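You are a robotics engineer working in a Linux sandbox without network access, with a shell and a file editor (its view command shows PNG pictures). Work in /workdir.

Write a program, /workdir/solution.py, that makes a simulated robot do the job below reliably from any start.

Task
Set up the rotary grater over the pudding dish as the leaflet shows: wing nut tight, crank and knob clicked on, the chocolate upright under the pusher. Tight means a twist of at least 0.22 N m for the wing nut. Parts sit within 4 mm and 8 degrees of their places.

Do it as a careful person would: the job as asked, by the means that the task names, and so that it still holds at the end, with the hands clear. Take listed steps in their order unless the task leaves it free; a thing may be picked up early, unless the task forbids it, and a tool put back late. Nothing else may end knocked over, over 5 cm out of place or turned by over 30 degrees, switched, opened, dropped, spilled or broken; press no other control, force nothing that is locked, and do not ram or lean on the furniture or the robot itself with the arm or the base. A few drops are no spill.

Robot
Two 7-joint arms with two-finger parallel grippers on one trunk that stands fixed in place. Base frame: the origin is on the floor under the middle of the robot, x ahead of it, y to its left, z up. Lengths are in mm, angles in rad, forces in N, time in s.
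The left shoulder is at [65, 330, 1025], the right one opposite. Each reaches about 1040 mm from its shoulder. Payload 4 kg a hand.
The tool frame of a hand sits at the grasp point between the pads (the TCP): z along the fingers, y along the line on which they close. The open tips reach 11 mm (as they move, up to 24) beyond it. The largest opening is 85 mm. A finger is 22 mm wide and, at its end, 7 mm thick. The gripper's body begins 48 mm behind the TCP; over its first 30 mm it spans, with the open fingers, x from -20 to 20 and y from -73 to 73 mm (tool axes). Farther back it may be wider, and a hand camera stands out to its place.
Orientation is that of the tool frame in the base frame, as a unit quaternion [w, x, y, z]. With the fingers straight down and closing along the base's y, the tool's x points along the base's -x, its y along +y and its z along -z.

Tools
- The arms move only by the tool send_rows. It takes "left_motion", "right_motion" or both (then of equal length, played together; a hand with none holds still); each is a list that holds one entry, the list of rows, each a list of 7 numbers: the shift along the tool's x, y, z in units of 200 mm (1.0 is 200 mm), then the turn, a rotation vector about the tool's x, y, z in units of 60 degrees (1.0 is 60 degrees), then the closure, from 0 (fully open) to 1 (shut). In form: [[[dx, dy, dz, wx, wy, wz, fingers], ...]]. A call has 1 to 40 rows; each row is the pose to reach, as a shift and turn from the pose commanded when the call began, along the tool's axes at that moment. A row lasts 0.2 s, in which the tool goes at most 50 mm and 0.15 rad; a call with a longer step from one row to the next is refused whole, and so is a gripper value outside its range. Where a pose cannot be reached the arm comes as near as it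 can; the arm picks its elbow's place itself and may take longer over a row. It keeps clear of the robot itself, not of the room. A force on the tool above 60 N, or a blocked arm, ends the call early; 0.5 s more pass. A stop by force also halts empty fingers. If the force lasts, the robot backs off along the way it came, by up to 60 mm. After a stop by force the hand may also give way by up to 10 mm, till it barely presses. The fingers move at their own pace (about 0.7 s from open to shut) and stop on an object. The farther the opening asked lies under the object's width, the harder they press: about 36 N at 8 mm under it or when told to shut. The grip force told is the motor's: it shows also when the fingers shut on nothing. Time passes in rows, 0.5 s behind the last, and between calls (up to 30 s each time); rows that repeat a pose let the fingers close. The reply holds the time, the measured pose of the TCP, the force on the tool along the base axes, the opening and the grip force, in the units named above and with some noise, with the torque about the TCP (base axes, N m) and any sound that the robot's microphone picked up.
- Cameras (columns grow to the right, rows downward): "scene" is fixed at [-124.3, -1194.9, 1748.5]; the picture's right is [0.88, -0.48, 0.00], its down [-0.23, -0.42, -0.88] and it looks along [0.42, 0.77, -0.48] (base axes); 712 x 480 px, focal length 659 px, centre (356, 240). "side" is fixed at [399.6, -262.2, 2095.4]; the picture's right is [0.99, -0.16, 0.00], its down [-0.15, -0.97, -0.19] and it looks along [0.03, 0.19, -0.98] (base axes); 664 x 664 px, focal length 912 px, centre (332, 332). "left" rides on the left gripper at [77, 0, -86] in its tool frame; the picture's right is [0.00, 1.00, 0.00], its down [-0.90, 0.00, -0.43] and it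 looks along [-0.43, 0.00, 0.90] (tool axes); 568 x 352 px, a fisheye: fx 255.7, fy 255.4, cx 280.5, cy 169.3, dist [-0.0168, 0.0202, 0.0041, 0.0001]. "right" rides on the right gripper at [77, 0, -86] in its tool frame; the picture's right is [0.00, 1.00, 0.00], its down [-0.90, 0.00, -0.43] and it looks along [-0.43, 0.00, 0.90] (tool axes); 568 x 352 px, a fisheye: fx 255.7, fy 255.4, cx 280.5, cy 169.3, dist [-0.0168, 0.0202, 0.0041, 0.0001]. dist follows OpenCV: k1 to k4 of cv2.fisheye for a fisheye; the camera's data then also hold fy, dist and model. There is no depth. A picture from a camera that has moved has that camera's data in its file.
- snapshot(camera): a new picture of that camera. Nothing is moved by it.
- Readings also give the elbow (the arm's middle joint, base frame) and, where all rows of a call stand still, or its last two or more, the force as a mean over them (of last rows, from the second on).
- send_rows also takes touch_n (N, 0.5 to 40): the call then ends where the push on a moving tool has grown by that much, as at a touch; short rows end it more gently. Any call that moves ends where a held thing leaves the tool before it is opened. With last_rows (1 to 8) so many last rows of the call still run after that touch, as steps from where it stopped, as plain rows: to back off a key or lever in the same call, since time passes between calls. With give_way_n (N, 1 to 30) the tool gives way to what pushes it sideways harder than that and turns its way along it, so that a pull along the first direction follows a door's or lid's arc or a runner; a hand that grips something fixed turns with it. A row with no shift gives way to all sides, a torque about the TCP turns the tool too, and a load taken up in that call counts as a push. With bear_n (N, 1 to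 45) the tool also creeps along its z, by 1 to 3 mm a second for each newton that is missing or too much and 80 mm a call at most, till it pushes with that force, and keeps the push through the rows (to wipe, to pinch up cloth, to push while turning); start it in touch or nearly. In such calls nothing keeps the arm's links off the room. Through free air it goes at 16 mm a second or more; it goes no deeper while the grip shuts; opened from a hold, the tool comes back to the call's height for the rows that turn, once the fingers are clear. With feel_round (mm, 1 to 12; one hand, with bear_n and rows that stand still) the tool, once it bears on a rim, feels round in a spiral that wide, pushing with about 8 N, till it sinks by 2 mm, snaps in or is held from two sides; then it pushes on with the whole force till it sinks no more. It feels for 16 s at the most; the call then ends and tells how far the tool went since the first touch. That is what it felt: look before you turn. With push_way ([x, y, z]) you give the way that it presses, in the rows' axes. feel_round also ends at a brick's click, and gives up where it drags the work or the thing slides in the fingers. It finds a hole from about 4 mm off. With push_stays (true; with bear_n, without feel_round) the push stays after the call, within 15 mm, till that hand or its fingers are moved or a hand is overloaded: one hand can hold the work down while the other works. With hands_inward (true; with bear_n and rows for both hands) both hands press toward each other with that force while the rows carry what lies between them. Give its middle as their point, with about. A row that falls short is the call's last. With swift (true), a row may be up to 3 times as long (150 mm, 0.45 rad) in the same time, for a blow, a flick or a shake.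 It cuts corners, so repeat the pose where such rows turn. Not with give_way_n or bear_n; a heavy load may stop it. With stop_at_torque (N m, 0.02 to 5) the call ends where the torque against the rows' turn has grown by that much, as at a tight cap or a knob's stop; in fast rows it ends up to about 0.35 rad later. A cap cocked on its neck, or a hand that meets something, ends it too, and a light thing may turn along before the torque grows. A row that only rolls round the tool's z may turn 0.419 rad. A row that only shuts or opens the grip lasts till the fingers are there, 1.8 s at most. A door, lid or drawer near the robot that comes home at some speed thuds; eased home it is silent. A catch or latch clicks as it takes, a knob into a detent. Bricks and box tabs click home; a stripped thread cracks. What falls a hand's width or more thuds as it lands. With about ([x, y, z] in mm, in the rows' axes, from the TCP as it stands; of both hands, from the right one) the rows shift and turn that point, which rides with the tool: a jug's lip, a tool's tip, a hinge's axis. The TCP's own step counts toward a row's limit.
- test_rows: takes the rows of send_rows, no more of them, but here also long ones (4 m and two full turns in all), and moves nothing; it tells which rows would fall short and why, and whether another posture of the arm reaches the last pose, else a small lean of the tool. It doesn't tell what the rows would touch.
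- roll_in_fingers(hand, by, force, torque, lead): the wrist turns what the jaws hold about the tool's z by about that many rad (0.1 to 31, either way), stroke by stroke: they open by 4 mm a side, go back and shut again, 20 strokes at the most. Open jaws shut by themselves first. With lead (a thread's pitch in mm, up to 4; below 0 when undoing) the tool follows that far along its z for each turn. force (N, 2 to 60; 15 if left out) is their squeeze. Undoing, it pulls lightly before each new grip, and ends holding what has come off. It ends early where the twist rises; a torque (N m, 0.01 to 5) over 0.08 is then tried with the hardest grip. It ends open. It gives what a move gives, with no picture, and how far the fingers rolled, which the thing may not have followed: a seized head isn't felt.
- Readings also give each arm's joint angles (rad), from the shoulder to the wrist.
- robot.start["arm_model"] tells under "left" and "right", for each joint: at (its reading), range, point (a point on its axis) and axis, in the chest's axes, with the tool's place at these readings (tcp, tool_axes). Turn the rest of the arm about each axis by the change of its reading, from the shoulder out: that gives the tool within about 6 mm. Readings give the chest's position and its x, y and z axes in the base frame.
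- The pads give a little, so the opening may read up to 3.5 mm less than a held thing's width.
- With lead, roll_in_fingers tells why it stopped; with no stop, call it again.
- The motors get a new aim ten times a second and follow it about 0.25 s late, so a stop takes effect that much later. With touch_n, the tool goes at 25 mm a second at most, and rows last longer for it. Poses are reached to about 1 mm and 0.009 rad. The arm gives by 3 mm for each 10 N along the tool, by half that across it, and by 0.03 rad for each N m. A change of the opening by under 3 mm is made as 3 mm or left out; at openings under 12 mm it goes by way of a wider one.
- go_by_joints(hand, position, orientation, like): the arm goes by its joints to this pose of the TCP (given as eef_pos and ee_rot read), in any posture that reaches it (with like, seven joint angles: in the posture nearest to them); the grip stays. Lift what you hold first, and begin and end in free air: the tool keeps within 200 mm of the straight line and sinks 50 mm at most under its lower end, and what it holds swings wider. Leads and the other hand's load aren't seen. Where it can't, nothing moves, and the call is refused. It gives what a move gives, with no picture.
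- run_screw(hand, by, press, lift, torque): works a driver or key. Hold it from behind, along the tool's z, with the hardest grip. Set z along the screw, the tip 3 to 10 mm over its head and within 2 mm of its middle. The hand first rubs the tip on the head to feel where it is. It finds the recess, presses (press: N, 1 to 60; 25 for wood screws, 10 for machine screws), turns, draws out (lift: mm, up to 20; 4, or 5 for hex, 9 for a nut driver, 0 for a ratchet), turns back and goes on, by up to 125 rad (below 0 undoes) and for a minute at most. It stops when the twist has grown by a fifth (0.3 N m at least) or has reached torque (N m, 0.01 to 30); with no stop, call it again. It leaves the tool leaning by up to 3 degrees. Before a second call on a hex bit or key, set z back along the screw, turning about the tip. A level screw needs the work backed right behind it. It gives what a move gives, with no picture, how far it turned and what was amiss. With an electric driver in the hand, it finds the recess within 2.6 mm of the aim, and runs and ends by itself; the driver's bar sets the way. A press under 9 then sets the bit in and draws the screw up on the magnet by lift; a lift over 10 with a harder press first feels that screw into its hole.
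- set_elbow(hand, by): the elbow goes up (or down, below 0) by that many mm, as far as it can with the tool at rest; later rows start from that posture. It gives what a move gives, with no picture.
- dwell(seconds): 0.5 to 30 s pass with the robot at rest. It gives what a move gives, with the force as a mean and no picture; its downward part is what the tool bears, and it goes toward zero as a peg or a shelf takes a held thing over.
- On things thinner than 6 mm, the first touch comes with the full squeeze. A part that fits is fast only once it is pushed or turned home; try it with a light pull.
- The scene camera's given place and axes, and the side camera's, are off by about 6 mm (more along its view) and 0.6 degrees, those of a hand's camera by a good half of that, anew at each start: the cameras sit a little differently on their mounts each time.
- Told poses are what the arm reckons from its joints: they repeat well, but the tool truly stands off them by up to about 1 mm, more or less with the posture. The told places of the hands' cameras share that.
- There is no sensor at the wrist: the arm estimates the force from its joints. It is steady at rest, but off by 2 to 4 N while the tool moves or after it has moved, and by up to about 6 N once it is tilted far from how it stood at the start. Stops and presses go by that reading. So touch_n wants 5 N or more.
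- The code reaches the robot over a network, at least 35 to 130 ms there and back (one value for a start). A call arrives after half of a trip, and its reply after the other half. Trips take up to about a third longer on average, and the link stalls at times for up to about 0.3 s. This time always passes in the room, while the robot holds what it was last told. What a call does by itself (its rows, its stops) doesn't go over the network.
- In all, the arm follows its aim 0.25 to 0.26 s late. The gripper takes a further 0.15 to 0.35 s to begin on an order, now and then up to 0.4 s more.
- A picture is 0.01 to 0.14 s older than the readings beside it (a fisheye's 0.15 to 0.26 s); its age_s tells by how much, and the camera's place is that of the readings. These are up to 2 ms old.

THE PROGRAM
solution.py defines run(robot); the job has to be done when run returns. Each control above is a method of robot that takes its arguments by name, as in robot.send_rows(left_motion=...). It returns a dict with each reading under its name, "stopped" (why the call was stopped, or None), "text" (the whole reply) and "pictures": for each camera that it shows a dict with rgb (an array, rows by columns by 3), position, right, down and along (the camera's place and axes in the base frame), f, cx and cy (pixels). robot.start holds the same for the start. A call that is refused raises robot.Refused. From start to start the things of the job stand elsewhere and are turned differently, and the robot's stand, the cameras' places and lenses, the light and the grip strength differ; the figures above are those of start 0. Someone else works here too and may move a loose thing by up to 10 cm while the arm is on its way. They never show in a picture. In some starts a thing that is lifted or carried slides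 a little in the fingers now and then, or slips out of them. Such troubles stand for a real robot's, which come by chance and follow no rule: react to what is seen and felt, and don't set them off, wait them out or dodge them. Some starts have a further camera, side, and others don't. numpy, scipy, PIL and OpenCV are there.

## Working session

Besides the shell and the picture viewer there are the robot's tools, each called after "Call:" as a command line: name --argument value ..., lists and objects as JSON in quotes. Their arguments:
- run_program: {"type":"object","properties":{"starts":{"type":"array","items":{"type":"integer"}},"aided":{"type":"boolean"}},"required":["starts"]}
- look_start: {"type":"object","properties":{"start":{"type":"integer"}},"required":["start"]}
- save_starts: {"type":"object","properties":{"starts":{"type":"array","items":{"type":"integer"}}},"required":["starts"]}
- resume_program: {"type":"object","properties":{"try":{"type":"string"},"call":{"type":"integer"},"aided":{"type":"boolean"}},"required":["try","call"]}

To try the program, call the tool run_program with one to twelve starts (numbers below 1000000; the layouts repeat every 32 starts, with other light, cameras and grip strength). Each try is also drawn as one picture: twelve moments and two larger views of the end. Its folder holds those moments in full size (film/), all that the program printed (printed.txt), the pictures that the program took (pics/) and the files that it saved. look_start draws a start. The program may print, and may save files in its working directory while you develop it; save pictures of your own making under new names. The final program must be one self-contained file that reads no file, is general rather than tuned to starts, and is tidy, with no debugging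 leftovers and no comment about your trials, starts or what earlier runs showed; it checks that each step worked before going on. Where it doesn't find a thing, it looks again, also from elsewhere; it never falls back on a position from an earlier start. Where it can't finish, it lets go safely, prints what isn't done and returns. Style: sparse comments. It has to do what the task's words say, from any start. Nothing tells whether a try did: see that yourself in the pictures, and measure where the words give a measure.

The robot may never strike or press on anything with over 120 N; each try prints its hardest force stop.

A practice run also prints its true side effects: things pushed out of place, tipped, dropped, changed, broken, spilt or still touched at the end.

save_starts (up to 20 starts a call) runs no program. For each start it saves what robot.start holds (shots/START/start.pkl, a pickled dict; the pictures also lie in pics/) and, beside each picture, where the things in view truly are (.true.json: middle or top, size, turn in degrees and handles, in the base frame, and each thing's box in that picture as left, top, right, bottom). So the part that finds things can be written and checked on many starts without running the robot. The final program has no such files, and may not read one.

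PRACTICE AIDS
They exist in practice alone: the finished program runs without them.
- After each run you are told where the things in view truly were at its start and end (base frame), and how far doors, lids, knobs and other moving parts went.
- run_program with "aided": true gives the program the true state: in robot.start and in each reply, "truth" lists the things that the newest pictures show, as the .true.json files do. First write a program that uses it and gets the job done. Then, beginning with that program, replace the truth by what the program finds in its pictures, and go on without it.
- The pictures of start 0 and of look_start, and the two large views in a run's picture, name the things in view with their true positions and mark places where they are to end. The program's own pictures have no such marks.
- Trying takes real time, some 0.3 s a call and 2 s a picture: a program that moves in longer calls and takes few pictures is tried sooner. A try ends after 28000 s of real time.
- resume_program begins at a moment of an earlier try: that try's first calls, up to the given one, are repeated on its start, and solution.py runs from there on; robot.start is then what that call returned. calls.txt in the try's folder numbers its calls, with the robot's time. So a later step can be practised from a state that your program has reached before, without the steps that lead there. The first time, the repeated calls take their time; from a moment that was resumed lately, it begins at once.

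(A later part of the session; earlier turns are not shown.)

```bash
cd /workdir; cat src/c_parts.py src/d_see.py src/e_kin.py src/f_room.py
```

```text
# ---------------------------------------------------------------- the parts (mm; z up from each part's foot)

COUNTER = 900
PLATE = 18
POST, STUD, RECESS = shift(30, 16, PLATE), shift(30, -42.5, PLATE), shift(-37, 16, PLATE)
AXLE = shift(z=88.5) @ turn(EY, 90)


def base_mesh():
    stud = lathe((3.1, -1), (3.1, 22), (2, 24), n=12)
    return (box(180, 124, 1.8, PLATE, 14) + box(22, 22, -1, 35).at(POST) + stud.at(STUD) + rim(24.8, 0, 32).at(RECESS))


def housing_mesh():
    barrel = lathe((24, 25.5), (24, -27), (29, -27), (29, 30.5), (6, 30.5), (6, 25.5)).at(AXLE)
    neck = loft((rect(38, 33.2), 108), (rect(38, 33.2), 130), (rect(33.4, 28.6), 130), (rect(33.4, 28.6), 113))
    tab = box(26, 58, 0, 6).at(shift(y=-41)) + rim(3.7, 6, 12).at(shift(y=-58.5))
    return box(30.6, 30.6, 0, 63.5) + barrel + neck + tab


def nut_mesh():
    outline = np.array([[7.4, 4], [15, 6], [17, 8], [17, 16.7], [15, 18.7], [11, 18.7], [9, 16.7], [7.4, 11.3]])
    wing = loft((outline, -1.7), (outline, 1.7)).at(turn(EX, 90))
    return lathe((3.1, 0), (8, 0), (8, 11.3), (3.1, 11.3), (3.1, 0), n=16) + wing + wing.at(turn(EZ, 180))


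def crank_mesh():
    hub = lathe((12.5, 0), (12.5, 17.3), (11, 18.8))
    return hub + box(60, 15.2, 0, 7, 6).at(shift(30)) + lathe((4, 6), (4, 30), n=12).at(shift(52))


def hopper_mesh():
    outer, inner = rect(47.3, 42.3), rect(33.5, 28.5)
    return loft((inner, 12), (outer * 0.84, 12), (outer * 0.84, 0), (outer, 0), (outer, 40), (inner, 40), (inner, 12))


MESH = {
    "base": base_mesh(),
    "housing": housing_mesh(),
    "washer": lathe((3.45, 0), (10.8, 0), (10.8, 7.8), (3.45, 7.8), (3.45, 0)),
    "nut": nut_mesh(),
    "dish": lathe((24, 0), (24, 10), (28.7, 22), (28.7, 37), (26.8, 37), (26.8, 30.5)),
    "drum": lathe((21, 18), (21, 0), (26.3, 0), (26.3, 18), (23, 18), (23, 72), (21.5, 73.5), (4.5, 73.5), (4.5, 96)),
    "crank": crank_mesh(),
    "knob": lathe((4.6, 12), (4.6, 0), (10.3, 0), (10.3, 24), (12.3, 30), (12.3, 33), (10, 35)),
    "hopper": hopper_mesh(),
    "chocolate": box(22.2, 22.2, 0, 30),
    "pusher": box(31.2, 26.6, 0, 36) + lathe((7, 35), (7, 42.7), (12.6, 42.7), (12.6, 53), (9.2, 56)),
}


def surface_points(mesh, spacing=4):
    points = []
    for a, b, c in mesh.tris:
        n = int(max(np.linalg.norm(b - a), np.linalg.norm(c - a)) / spacing * 1.5) + 1
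        i, j = np.triu_indices(n + 1)
        points.append(a + np.outer(i, b - a) / n + np.outer(n - j, c - a) / n)
    points = np.concatenate(points)
    return points[np.unique(np.round(points / spacing), axis=0, return_index=True)[1]]


CLOUD = {name: surface_points(mesh) for name, mesh in MESH.items()}


# ---------------------------------------------------------------- the hand (tool frame)

def tip_reach(opening):
    return 11 + 0.945 * (np.sqrt(57.1 ** 2 - (opening / 2 - 4.9) ** 2) - 43)


def hand_boxes(opening):
    """(low corner, high corner) of the boxes that enclose the hand."""
    tip, y = tip_reach(opening), opening / 2
    knuckle, knee = 62 + 0.15 * opening, 62 + 0.3 * opening
    side = [((-11, y, tip - 38), (11, y + 7.5, tip)),
            ((-16, y, tip - 52), (16, y + 31, tip - 38)),
            ((-20, y / 2, -50), (20, (y + 31 + knuckle) / 2, tip - 52)),
            ((-20, 0, -knee - 8), (20, knuckle, -50))]
    mirrored = [((a[0], -b[1], a[2]), (b[0], -a[1], b[2])) for a, b in side]
    body = [((-20, -40, -100), (20, 40, -48)), ((-39, -25, -310), (39, 25, -100)), ((-25, -39, -310), (25, 39, -100)),
            ((-56, -17, -123), (-30, 17, -81)), ((60, -17, -118), (101, 17, -79)), ((38, -46, -163), (83, 46, -139))]
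    return np.array(side + mirrored + body, float)


def hand_screen(opening):
    """Triangles of what the hand hides from its own camera."""
    boxes = hand_boxes(opening)[:9] + np.array([[-1.2], [1.2]])
    return np.concatenate([box(*(b - a)[:2], a[2], b[2]).at(shift(*(a + b)[:2] / 2)).tris for a, b in boxes])


def hand_clearance(T, opening, points):
    """Distance of the nearest point from the hand at T; below 0 inside it."""
    P = apply(inv(T), points)
    P = P[(np.abs(P[:, :2]) < 125).all(1) & (P[:, 2] < 50)]
    if not len(P):
        return 25
    boxes = hand_boxes(opening)
    out = np.maximum(boxes[:, 0] - P[:, None], P[:, None] - boxes[:, 1])
    return min(25, (np.linalg.norm(np.maximum(out, 0), axis=2) + np.minimum(out.max(2), 0)).min())


# ---------------------------------------------------------------- fitting a part to pictures

ON_COUNTER = vec(15, 15, 0.4, 0.01, 0.01, 15)
FINE, WIDE = (3, 2, 1.5, 1.5), (8, 6, 4, 3, 2, 1.5, 1.5)


def nudge(d):
    """Pose of a small shift (mm) and turn (degrees)."""
    return pose(d[:3], rot(np.radians(d[3:6])))


def fit(views, mesh, T0, spread, frame=None, screens=None, reaches=WIDE, mount_spread=None):
    """Lay the mesh's edges on those in the pictures. `spread` says how far the pose may be off along
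    the axes of `frame`; with `mount_spread` the views' camera mount is fitted too.
    Returns the pose and the share of the outline that the pictures bear out."""
    frame = pose(T0[:3, 3]) if frame is None else frame
    local, mount0 = inv(frame) @ T0, views[0].mount
    spread = np.r_[spread, [] if mount_spread is None else mount_spread]
    x, share = np.zeros(len(spread)), 0

    def place(x):
        if mount_spread is not None:
            for view in views:
                view.mount = mount0 @ nudge(x[6:])
        return frame @ nudge(x) @ local

    for reach in reaches:
        T, seen = place(x), []
        for i, view in enumerate(views):
            idx, s, normal, outline = view.edge_points(mesh, T, screens[i] if screens else ())
            if len(idx):
                P = mesh.edges[idx, 0] * (1 - s) + mesh.edges[idx, 1] * s
                uv = view.project(apply(T, P))
                offset, strength = view.find_edges(uv, normal, reach)
                seen.append((view, P, normal, uv + offset[:, None] * normal, strength, outline))
        if sum(len(s[1]) for s in seen) < 12:
            return T0, 0

        def residual(x):
            T = place(x)
            return np.concatenate([((view.project(apply(T, P)) - goal) * normal).sum(1) for view, P, normal, goal, *_ in seen])

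        strength, outline = (np.concatenate([s[k] for s in seen]) for k in (4, 5))
        r = residual(x)
        J = np.stack([(residual(x + 0.01 * e) - r) / 0.01 for e in np.eye(len(x))], 1)
        trust = strength ** 2 / (strength ** 2 + 25) * np.where(outline, 1, 0.5)
        step = np.zeros(len(x))
        for _ in range(6):
            w = trust / (1 + ((r + J @ step) / (0.45 * reach)) ** 2) ** 2
            step = -np.linalg.solve(J.T @ (J * w[:, None]) + np.diag(2 / spread ** 2), J.T @ (w * r) + 2 * x / spread ** 2)
        x = x + step
        share = ((np.abs(r + J @ step) < 1) & (strength > 2.5))[outline].mean() if outline.any() else 0
    return place(x), share


# ---------------------------------------------------------------- kinematics

def spin(axis, angles):
    return Rotation.from_rotvec(np.outer(angles, axis)).as_matrix()


def euler_zyz(R, sign):
    return np.c_[np.arctan2(sign * R[:, 1, 2], sign * R[:, 0, 2]), sign * np.arccos(np.clip(R[:, 2, 2], -1, 1)),
                 np.arctan2(sign * R[:, 2, 1], -sign * R[:, 2, 0])]


class Chain:
    """An arm's joints, reckoned from its upright zero posture."""

    def __init__(self, model, chest):
        T, points, axes = np.eye(4), [], []
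        for p, a, q in zip(model["point"], model["axis"], model["at"]):
            points.append(apply(T, p))
            axes.append(T[:3, :3] @ unit(vec(*a)))
            R = rot(-axes[-1] * q)
            T = pose(points[-1] - R @ points[-1], R) @ T
        self.points, self.axes = np.array(points) + chest, np.round(axes)
        self.tool = moved(T @ pose(model["tcp"], np.transpose(model["tool_axes"])), chest)
        self.tool[:3, :3] = np.round(self.tool[:3, :3])
        self.signs = self.axes.sum(1)
        self.limits = np.array(model["range"])
        self.shoulder = vec(*self.points[0, :2], self.points[1, 2])
        self.upper, self.fore, self.hand = np.diff([*self.points[1::2, 2], self.tool[2, 3]])

    def forward(self, Q):
        """Elbows, wrists and tool poses of the postures Q."""
        Q = np.atleast_2d(Q)
        R, t, joints = np.tile(np.eye(3), (len(Q), 1, 1)), np.zeros((len(Q), 3)), []
        for p, a, q in zip(self.points, self.axes, Q.T):
            joints.append(R @ p + t)
            R = R @ spin(a, q)
            t = joints[-1] - R @ p
        T = np.tile(np.eye(4), (len(Q), 1, 1))
        T[:, :3, :3], T[:, :3, 3] = R @ self.tool[:3, :3], R @ self.tool[:3, 3] + t
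        return joints[3], joints[5], T

    def inverse(self, T, swivels, signs=((1, 1), (-1, 1), (1, -1), (-1, -1))):
        """Postures that reach T with the elbow swung by these angles from straight up."""
        wrist = T[:3, 3] - self.hand * T[:3, 2]
        swivel = np.radians(np.tile(swivels, len(signs)))[:, None]
        s2, s6 = np.repeat(signs, len(swivels), 0).T
        aim = np.tile(wrist, (len(swivel), 1))
        for _ in range(3):
            d = np.linalg.norm(aim - self.shoulder, axis=1, keepdims=True)
            n = (aim - self.shoulder) / d
            up = unit(EZ - n * n[:, 2:])
            c = np.clip((d * d + self.upper ** 2 - self.fore ** 2) / (2 * d * self.upper), -0.9999, 0.9999)
            u = c * n + np.sqrt(1 - c * c) * (np.cos(swivel) * up + np.sin(swivel) * np.cross(n, up))
            f = unit(n * d - self.upper * u)
            y = unit(np.cross(u, f))
            last = np.stack([np.cross(y, f), y, f], 1) @ T[:3, :3] @ self.tool[:3, :3].T
            Q = np.c_[euler_zyz(np.stack([np.cross(y, u), y, u], 2), s2), np.arccos(np.clip((u * f).sum(1), -1, 1)),
                      euler_zyz(last, s6)] * self.signs
            miss = wrist - self.forward(Q)[1]
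            aim = aim + miss
        return Q[np.linalg.norm(miss, axis=1) < 6]

    def slack(self, Q):
        """How far each posture stays from the joints' ends, rad."""
        return np.minimum(Q - self.limits[:, 0], self.limits[:, 1] - Q).min(-1)


def quaternion(T):
    x, y, z, w = Rotation.from_matrix(T[:3, :3]).as_quat()
    return [float(w), float(x), float(y), float(z)]


def read_pose(reply, side):
    w, x, y, z = reply[side + "_ee_rot"]
    return pose(reply[side + "_eef_pos"], Rotation.from_quat([x, y, z, w]).as_matrix())


# ---------------------------------------------------------------- the room, and ways through it

def region(*planes):
    """Convex solid: the points p with n.p <= n.q for each (n, q)."""
    return np.array([[*unit(vec(*n)), -unit(vec(*n)) @ vec(*q)] for n, q in planes])


def kitchen(corner):
    """The fixed furniture, laid out from the hob's front left corner."""
    def at(x, y, z=0):
        return corner[0] + x, corner[1] + y, COUNTER + z

    def block(x, y0, y1, z):
        return region(((-1, 0, 0), at(x, 0)), ((0, -1, 0), at(0, y0)), ((0, 1, 0), at(0, y1)), ((0, 0, 1), at(0, 0, z)))

    return {
        "counter": block(-95, -2000, 2000, 0),
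        "fridge": block(-118, 540, 2000, 2000),
        "fridge handle": block(-185, 1060, 1140, 2000),
        "hob": block(0, -2000, -35, 58),
        "pot": block(0, -2000, -255, 165),
        "back wall": block(530, -2000, 2000, 2000),
        "leaflet": region(((-0.82, 0, 0.57), at(302, 0)), ((0, 0, 1), at(0, 0, 285)), ((0, -1, 0), at(0, 30))),
        "hood": region(((-0.79, 0, -0.61), at(422, 0, 440)), ((0, 1, 0), at(0, 70)), ((0, 0, -1), at(0, 0, 440))),
    }


def line_of_balls(a, b, radius, n):
    return np.c_[np.linspace(a, b, n), np.full(n, radius)]


TRUNK = np.r_[line_of_balls(vec(-110, 0, 750), vec(-110, 0, 1650), 45, 19), [[-75, 0, 1640, 100]]]


def hand_balls(opening, load=None):
    """Balls (x, y, z, radius) in the tool frame that cover the hand, and the points it carries."""
    y, tip = opening / 2, tip_reach(opening)
    balls = [(0, 0, z, 43) for z in (-265, -225, -185, -150, -115)] + [(81, 0, -98, 25), (-42, 0, -102, 23)]
    for s in (-1, 1):
        balls += [(62, 26 * s, -151, 24), (0, s * (y + 3), tip - 9, 13), (0, s * (y + 3), tip - 28, 13),
                  (0, s * (y + 16), tip - 47, 19), (0, s * (44 + 0.13 * opening), -64 - 0.1 * opening, 25)]
    if load is not None:
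        cells = np.unique(np.round(load / 14), axis=0) * 14
        balls += [(*c, 10) for c in cells]
    return np.array(balls, float)


def arm_balls(chain, Q, hand):
    """Centres (per posture) and radii of the balls that cover an arm."""
    elbow, wrist, T = chain.forward(Q)
    upper = [chain.shoulder + s * (elbow - chain.shoulder) for s in np.linspace(0.25, 1, 6)]
    fore = [elbow + s * (wrist - elbow) for s in np.linspace(0.17, 1, 6)]
    tool = np.einsum("nij,kj->nki", T[:, :3, :3], hand[:, :3]) + T[:, None, :3, 3]
    return np.concatenate([np.stack(upper + fore, 1), tool], 1), np.r_[[52] * 5, 68, 58, 48, 46, 46, 50, 58, hand[:, 3]]


class Space:
    """What an arm must keep clear of: furniture, the robot, and (unless `near`) the things on the counter."""

    def __init__(self, chain, hand, room, balls, posts):
        self.chain, self.hand, self.room, self.posts = chain, hand, room, posts
        self.balls = np.r_[TRUNK, balls]
        self.column = line_of_balls(chain.shoulder - 280 * EZ, chain.shoulder, 70, 6)

    def clearance(self, Q, near=False):
        C, r = arm_balls(self.chain, Q, self.hand)
        free = np.full(C.shape[:2], 1000.)
        for name, planes in self.room.items():
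            out = C @ planes[:, :3].T + planes[:, 3]
            d = np.linalg.norm(np.maximum(out, 0), axis=2) + np.minimum(out.max(2), 0)
            free = np.minimum(free, d + 20 * (near and name == "counter"))
        free = np.minimum(free, (np.linalg.norm(C[:, :, None] - self.balls[:, :3], axis=3) - self.balls[:, 3]).min(2) - 15)
        own = np.r_[self.column]
        free[:, 10:] = np.minimum(free[:, 10:], (np.linalg.norm(C[:, 10:, None] - own[:, :3], axis=3) - own[:, 3]).min(2))
        if len(self.posts) and not near:
            aside = np.linalg.norm(C[:, :, None, :2] - self.posts[:, :2], axis=3) - self.posts[:, 2]
            free = np.minimum(free, np.maximum(aside, C[:, :, 2:] - self.posts[:, 3]).min(2))
        return (free - r).min(1)

    def open_between(self, a, b, margin):
        n = int((np.abs(b - a) * vec(1, 1, 0.8, 0.8, 0.5, 0.5, 0.3)).sum() / 0.04) + 2
        return self.clearance(np.linspace(a, b, n)).min() >= margin

    def route(self, a, b):
        """Postures from a to b with free straight ways between them, or None."""
        ends = self.clearance(np.array([a, b])).min()
        rng = np.random.default_rng(0)
        for margin in (min(18, ends - 1), min(6, ends - 3)):
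            if self.open_between(a, b, margin):
                return [a, b]
            path = self.explore(a, b, margin, rng)
            if path:
                return self.shorten(path, margin, rng)
        return None

    def explore(self, a, b, margin, rng):
        trees = [([a], [-1]), ([b], [-1])]

        def grow(tree, goal, most):
            nodes, parents = tree
            k = int(np.linalg.norm(np.array(nodes) - goal, axis=1).argmin())
            for _ in range(most):
                d = goal - nodes[k]
                last = np.linalg.norm(d) < 0.4
                q = goal if last else nodes[k] + 0.4 * unit(d)
                if not self.open_between(nodes[k], q, margin):
                    break
                nodes.append(q)
                parents.append(k)
                k = len(nodes) - 1
                if last:
                    return k, True
            return k, False

        def branch(tree, k):
            return [] if k < 0 else branch(tree, tree[1][k]) + [tree[0][k]]

        for n in range(900):
            s = rng.random()
            goal = a + s * (b - a) + rng.normal(size=7) * (0.3 + min(n, 300) / 400)
            goal = np.clip(goal, self.chain.limits[:, 0] + 0.1, self.chain.limits[:, 1] - 0.1)
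            i, _ = grow(trees[n % 2], goal, 2)
            j, met = grow(trees[1 - n % 2], trees[n % 2][0][i], 30)
            if met:
                i, j = (i, j) if n % 2 == 0 else (j, i)
                return branch(trees[0], i) + branch(trees[1], j)[::-1][1:]
        return None

    def shorten(self, path, margin, rng):
        for _ in range(60):
            if len(path) < 3:
                break
            i, j = np.sort(rng.choice(len(path) - 1, 2, replace=False))
            p, q = (path[k] + rng.random() * (path[k + 1] - path[k]) for k in (i, j))
            if self.open_between(p, q, margin):
                path = path[:i + 1] + [p, q] + path[j + 1:]
        short = [0]
        while short[-1] < len(path) - 1:
            i = short[-1]
            short.append(next(j for j in range(len(path) - 1, i, -1) if j == i + 1 or self.open_between(path[i], path[j], margin)))
        return [path[k] for k in short]
```

```bash
cd /workdir; cat dev.py xlib.py e1.py mont.py; cat shots/0/pics/*scene.true.json | head -150
```

```text
import glob,pickle,json,sys
for f in sorted(glob.glob('/workdir/src/[a-e]_*.py')): exec(compile(open(f).read(),f,'exec'))
from mont import mont
np.set_printoptions(precision=2,suppress=True,linewidth=160)
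def step6(d): return pose(d[:3],rot(np.asarray(d[3:])/57.3))
def overlay(v,items,c=None,w=120,out=360,gam=0.7,screens=()):
    if c is None: c=v.project(apply(items[0][1],(items[0][0].tris.reshape(-1,3).min(0)+items[0][0].tris.reshape(-1,3).max(0))/2))
    sc=out/w
    M=np.array([[sc,0,out/2-sc*c[0]],[0,sc,out/2-sc*c[1]]])
    im=cv2.warpAffine(np.ascontiguousarray(v.pic['rgb'][...,::-1]),M,(out,out),flags=cv2.INTER_CUBIC)
    im=(255*(im/255.)**gam).astype(np.uint8)
    for m,T in items:
        idx,s,n,o=v.edge_points(m,T,screens,step=max(1,5/sc))
        P=m.edges[idx,0]+s*(m.edges[idx,1]-m.edges[idx,0])
        for q,oo in zip(v.project(apply(T,P))*sc+M[:,2],o):
            cv2.circle(im,(int(q[0]*16),int(q[1]*16)),10,(0,255,0) if oo else (255,255,0),-1,cv2.LINE_AA,4)
    return im
def shapefit(views,build,p0,fixed=(),iters=(6,4,3,2,2,1.5,1.5),mount=None,prior=3.,quiet=False,screens=()):
    """build(p)->(mesh,T); p dict; keys m0..m5 = mount of all views"""
    p=dict(p0); keys=[k for k in p if k not in fixed]
    def setm(p):
        if 'm0' in p:
            for v in views: v.mount=step6([p[f'm{i}'] for i in range(6)])
    for reach in iters:
        setm(p); m,T=build(p); obs=[]
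        for v in views:
            idx,s,n,o=v.edge_points(m,T,screens)
            if len(idx)==0: continue
            P=m.edges[idx,0]+s*(m.edges[idx,1]-m.edges[idx,0]); uv=v.project(apply(T,P))
            d,st=v.find_edges(uv,n,reach); obs.append((v,idx,s,n,uv+d[:,None]*n,st/(st+5)))
        def res(p):
            setm(p); m,T=build(p)
            return np.concatenate([((v.project(apply(T,m.edges[idx,0]+s*(m.edges[idx,1]-m.edges[idx,0])))-q)*n).sum(1) for v,idx,s,n,q,w in obs])
        w0=np.concatenate([o[-1] for o in obs]); r=res(p)
        J=np.stack([(res({**p,k:p[k]+0.01})-r)/0.01 for k in keys],1); dx=np.zeros(len(keys))
        off=np.array([p[k]-p0[k] for k in keys])
        for _ in range(6):
            e=r+J@dx; w=w0/(1+(e/(0.25*reach))**2)**2
            H=J.T@(J*w[:,None])+np.eye(len(keys))*10/prior**2
            dx=-np.linalg.solve(H,J.T@(w*r)+off*10/prior**2)
        for k,d in zip(keys,dx): p[k]+=d
    setm(p)
    if not quiet: print('n',len(r),'med',np.median(abs(e)).round(2),{k:round(float(v),2) for k,v in p.items()})
    return p
def load(run,pref=''):
    return [(s,View(s['pic'])) for s in pickle.load(open(glob.glob(f'/workdir/runs/{run:03d}_*/shots.pkl')[0],'rb')) if s['tag'].startswith(pref)]
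def start(s): return pickle.load(open(f'/workdir/shots/{s}/start.pkl','rb'))
def truth(s):
    T={}
    for f in glob.glob(f'/workdir/shots/{s}/pics/*.true.json'):
        for t in json.load(open(f))['things']: T[t['name']]=t
    return T
def stand(s):
    T=truth(s)
    for n,c in (('small burner cap',(569,-452)),('fridge door',(311,531)),('oven mode dial',(335,-429)),('front left knob',(443,-524))):
        if n in T: return np.array(T[n]['centre'][:2])-c
    return {2:vec(50,50),25:vec(50,100)}[s]
def rectify(v,x0,x1,y0,y1,z=900,res=1.):
    X,Y=np.meshgrid(np.arange(x1,x0,-res),np.arange(y1,y0,-res),indexing='ij')
    P=np.stack([X,Y,0*X+z],-1); uv=v.project(P); ok=v.shows(uv,1)&(apply(inv(v.T),P)[...,2]>0)
    return (v.sample(v.rgb,uv)*ok[...,None])[...,::-1].astype(np.uint8).copy()
def wire(v,lines,sc=1.5):
    im=cv2.resize(np.ascontiguousarray(v.pic['rgb'][...,::-1]),None,fx=sc,fy=sc,interpolation=cv2.INTER_CUBIC); im=(255*(im/255.)**0.75).astype(np.uint8)
    for a,b in lines:
        P=np.linspace(a,b,40); ok=apply(inv(v.T),P)[:,2]>10
        if ok.sum()>1: cv2.polylines(im,[((v.project(P[ok])+0.5)*sc).astype(np.int32)],False,(0,255,0),1)
    return im
def boxlines(lo,hi):
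    import itertools
    C=[np.array(c,float) for c in itertools.product(*zip(lo,hi))]
    return [(a,b) for i,a in enumerate(C) for b in C[i+1:] if (a!=b).sum()==1]
import numpy as np, cv2, pickle
from scipy.spatial.transform import Rotation as Rot
A=np.array
def qm(q): return Rot.from_quat([q[1],q[2],q[3],q[0]]).as_matrix()
def rv(v): return Rot.from_rotvec(v).as_matrix()
def rz(d): return rv([0,0,np.radians(d)])
def ry(d): return rv([0,np.radians(d),0])
def rx(d): return rv([np.radians(d),0,0])
DOWN=np.diag([-1.,1,-1])
CAM_P=A([77,0,-86.]); CAM_A=A([-0.43,0,0.903])
def tool(yaw,tilt=0): return DOWN@rz(yaw)@ry(-tilt)
class X:
    def __init__(s,robot):
        s.r=robot; s.last=robot.start; s.cmd={}; s.g={}; s.shots=[]; s.yaw={}
        for h in('left','right'):
            s.cmd[h]=s.pose(h); s.g[h]=0. if s.last[h+'_opening']>80 else min(1,1-(s.last[h+'_opening']-9)/85)
    def pose(s,h): return A(s.last[h+'_eef_pos']),qm(s.last[h+'_ee_rot'])
    def rows(s,h,p,R,g,v=40,w=0.14,hold=0):
        p0,R0=s.cmd[h]
        d=R0.T@(A(p,float)-p0); r=Rot.from_matrix(R0.T@R).as_rotvec()
        n=max(1,int(np.ceil(max(np.linalg.norm(d)/v,np.linalg.norm(r)/w))))
        rows=[[*(d*k/n/200),*(r*k/n/np.radians(60)),g] for k in range(1,n+1)]
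        return [[float(x) for x in q] for q in rows+[rows[-1]]*hold]
    def go(s,h,p=None,R=None,g=None,v=40,w=0.14,hold=0,say=False,**kw):
        if p is None: p=s.cmd[h][0]
        if R is None: R=s.cmd[h][1]
        if g is not None: s.g[h]=g
        while True:
            rows=s.rows(h,p,R,s.g[h],v,w,hold); part=len(rows)>40
            rows=rows[:40]
            s.last=s.r.send_rows(**{h+'_motion':[rows]},**kw)
            p0,R0=s.cmd[h]; q=A(rows[-1])
            s.cmd[h]=(p0+R0@q[:3]*200,R0@rv(q[3:6]*np.radians(60)))
            if s.last['stopped'] or kw.get('bear_n') or kw.get('give_way_n') or 'out of reach' in s.last['text']:
                say=True
                s.cmd[h]=s.pose(h); break
            if not part: break
        if say or s.last['stopped']: s.say(h)
        return s.last
    def say(s,h,tag=''):
        L=s.last
        print(tag,'t',L['clock'],h,L[h+'_eef_pos'],'cmd',s.cmd[h][0].round(1),'rot',np.degrees(Rot.from_matrix(s.pose(h)[1]@s.cmd[h][1].T).as_rotvec()).round(1),'F',L[h+'_contact_force'],'M',L[h+'_moment'],'op',L[h+'_opening'],L[h+'_grip_force'],'stop',L['stopped'])
        extra=[l for l in L['text'].split('\n') if not l.startswith(('left_','right_','chest','clock','truth'))]
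        if extra: print('    ',extra)
    def snap(s,cam,tag=''):
        L=s.r.snapshot(camera=cam); s.truth=L.get('truth')
        s.shots.append(dict(tag=tag,cam=cam,pic=L['pictures'][cam],truth=L.get('truth'),left=s.pose('left'),right=s.pose('right'),op=(s.last['left_opening'],s.last['right_opening'])))
        return L['pictures'][cam]
    def save(s): pickle.dump(s.shots,open('shots.pkl','wb'))
    def yaw_to(s,h,p,yaw,tilt=0,**kw):
        # yaw: tool roll from DOWN, positive about tool z (0..350)
        y0=s.yaw.get(h,0); p0=s.cmd[h][0]; n=max(1,int(np.ceil(abs(yaw-y0)/100)))
        for k in range(1,n+1):
            s.go(h,p0+(A(p)-p0)*k/n,tool(y0+(yaw-y0)*k/n,tilt if k==n else 0),**kw)
        s.yaw[h]=yaw
    def view(s,h,target,yaw,tilt,dist,tag=''):
        R=tool(yaw,tilt); p=A(target)-R@(CAM_P+CAM_A*dist)
        s.yaw_to(h,p,yaw,tilt,hold=1); return s.snap(h,tag)
    def look(s,h,target,R,dist,tag=''):
        s.go(h,A(target)-R@(CAM_P+CAM_A*dist),R,hold=1); return s.snap(h,tag)
def run(robot):
    x=X(robot); h='right'
    x.go('left',[420,60,1150],tool(0)); 
    x.go(h,[450,-250,1150]); x.yaw_to(h,[450,-250,1150],270)
    x.go(h,[430,-180,1230],tool(270,65),hold=1); x.snap(h,'hand0')
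    x.go(h,[430,-180,1330],tool(270,65),hold=1); x.snap(h,'hand0')
    x.go('left',[420,60,1150],tool(90),hold=1); x.snap(h,'hand90')
    x.go(h,[430,-180,1230],tool(270,65),hold=1); x.snap(h,'hand90')
    for g in (0.35,0.75,1):
        x.go('left',g=g); x.go('left',hold=3,say=True); x.snap(h,'hand90')
    x.go(h,[450,-250,1150],tool(270))
    x.yaw_to(h,[500,-150,1050],180)
    for g in (0,0.25,0.5,0.75,1):
        x.go(h,[660,-160,945],g=g,hold=4); x.snap(h,f'fing{g}'); x.go(h,[660,-160,895],v=2,touch_n=6); x.say(h,f'g {g}')
        x.go(h,[660,-160,945])
    x.go(h,[450,-250,1150])
    x.go('left',[420,60,1150],tool(0))
    x.go('left',[300,80,1150],tool(0),say=True)
    x.yaw_to(h,[500,-100,1150],270); x.go(h,[560,150,1100],tool(270,50),say=True)
    x.go(h,[560,215,1100],v=3,touch_n=6); x.say(h,'wall')
    x.go(h,[560,150,1100])
    x.save()
import sys,cv2,numpy as np
def mont(ims,cols,out=None):
    h=max(i.shape[0] for i in ims); w=max(i.shape[1] for i in ims)
    rows=(len(ims)+cols-1)//cols
    M=np.zeros((rows*h,cols*w,3),np.uint8)
    for k,i in enumerate(ims):
        M[k//cols*h:k//cols*h+i.shape[0],k%cols*w:k%cols*w+i.shape[1]]=i
    if out: cv2.imwrite(out,M)
    return M
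if __name__=='__main__':
    out=sys.argv[1]; cols=int(sys.argv[2]); sc=float(sys.argv[3])
    mont([cv2.resize(cv2.imread(f),None,fx=sc,fy=sc,interpolation=cv2.INTER_CUBIC if sc>1 else cv2.INTER_AREA) for f in sys.argv[4:]],cols,out)
{"time_s": 0.0, "things": [{"name": "grater base", "centre": [499.0, -32.0, 927.0], "size": [180.0, 124.0, 54.0], "yaw": -90.0, "tilt": 0, "foot_top_z": [900.0, 954.0], "box": [309, 257, 387, 310]}, {"name": "grater housing", "centre": [428.0, 128.0, 965.0], "size": [61.0, 100.0, 130.0], "yaw": -53.0, "tilt": 0, "foot_top_z": [900.0, 1030.0], "box": [277, 207, 311, 272]}, {"name": "thick washer", "centre": [652.0, -74.0, 904.0], "size": [22.0, 21.0, 8.0], "yaw": -180.0, "tilt": 0, "foot_top_z": [900.0, 908.0], "box": [407, 273, 417, 280]}, {"name": "pudding dish", "centre": [564.0, 151.0, 918.0], "size": [58.0, 58.0, 37.0], "yaw": -103.0, "tilt": 0, "foot_top_z": [900.0, 937.0], "box": [326, 228, 348, 250]}, {"name": "grater drum", "centre": [612.0, 45.0, 929.0], "size": [53.0, 53.0, 96.0], "yaw": -87.0, "tilt": 90, "foot_top_z": [902.0, 955.0], "box": [353, 233, 387, 261]}, {"name": "grater hopper", "centre": [489.0, -254.0, 920.0], "size": [47.0, 42.0, 40.0], "yaw": -102.0, "tilt": 0, "foot_top_z": [900.0, 940.0], "box": [379, 314, 406, 346]}, {"name": "chocolate chunk", "centre": [403.0, -68.0, 915.0], "size": [23.0, 23.0, 30.0], "yaw": -31.0, "tilt": 0, "foot_top_z": [900.0, 930.0], "box": [311, 290, 322, 307]}, {"name": "grater pusher", "centre": [517.0, -161.0, 928.0], "size": [32.0, 27.0, 56.0], "yaw": -103.0, "tilt": 0, "foot_top_z": [900.0, 956.0], "box": [374, 288, 390, 316]}, {"name": "wing nut", "centre": [419.0, -202.0, 909.0], "size": [34.0, 16.0, 19.0], "yaw": -116.0, "tilt": 0, "foot_top_z": [900.0, 919.0], "box": [347, 323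, 355, 336]}, {"name": "grater crank", "centre": [600.0, -114.0, 915.0], "size": [72.0, 25.0, 30.0], "yaw": -72.0, "tilt": 0, "foot_top_z": [900.0, 930.0], "box": [389, 278, 415, 298]}, {"name": "crank knob", "centre": [579.0, -226.0, 912.0], "size": [25.0, 25.0, 36.0], "yaw": -137.0, "tilt": 86, "foot_top_z": [898.0, 926.0], "box": [415, 306, 428, 323]}, {"name": "drum rest", "centre": [612.0, 48.0, 906.0], "size": [48.0, 48.0, 13.0], "yaw": -79.0, "tilt": 0, "foot_top_z": [900.0, 913.0], "box": [359, 253, 385, 266]}, {"name": "fridge door", "centre": [311.0, 531.0, 1262.0], "handles": [[230.0, 785.0, 924.0]], "moves": "turns", "axis": [0.0, 0.0, 1.0], "pivot": [300.0, 242.0, 1265.0], "now": 0.0, "shut_open": [0.0, 112.0], "box": [138, 0, 249, 324]}]}
```

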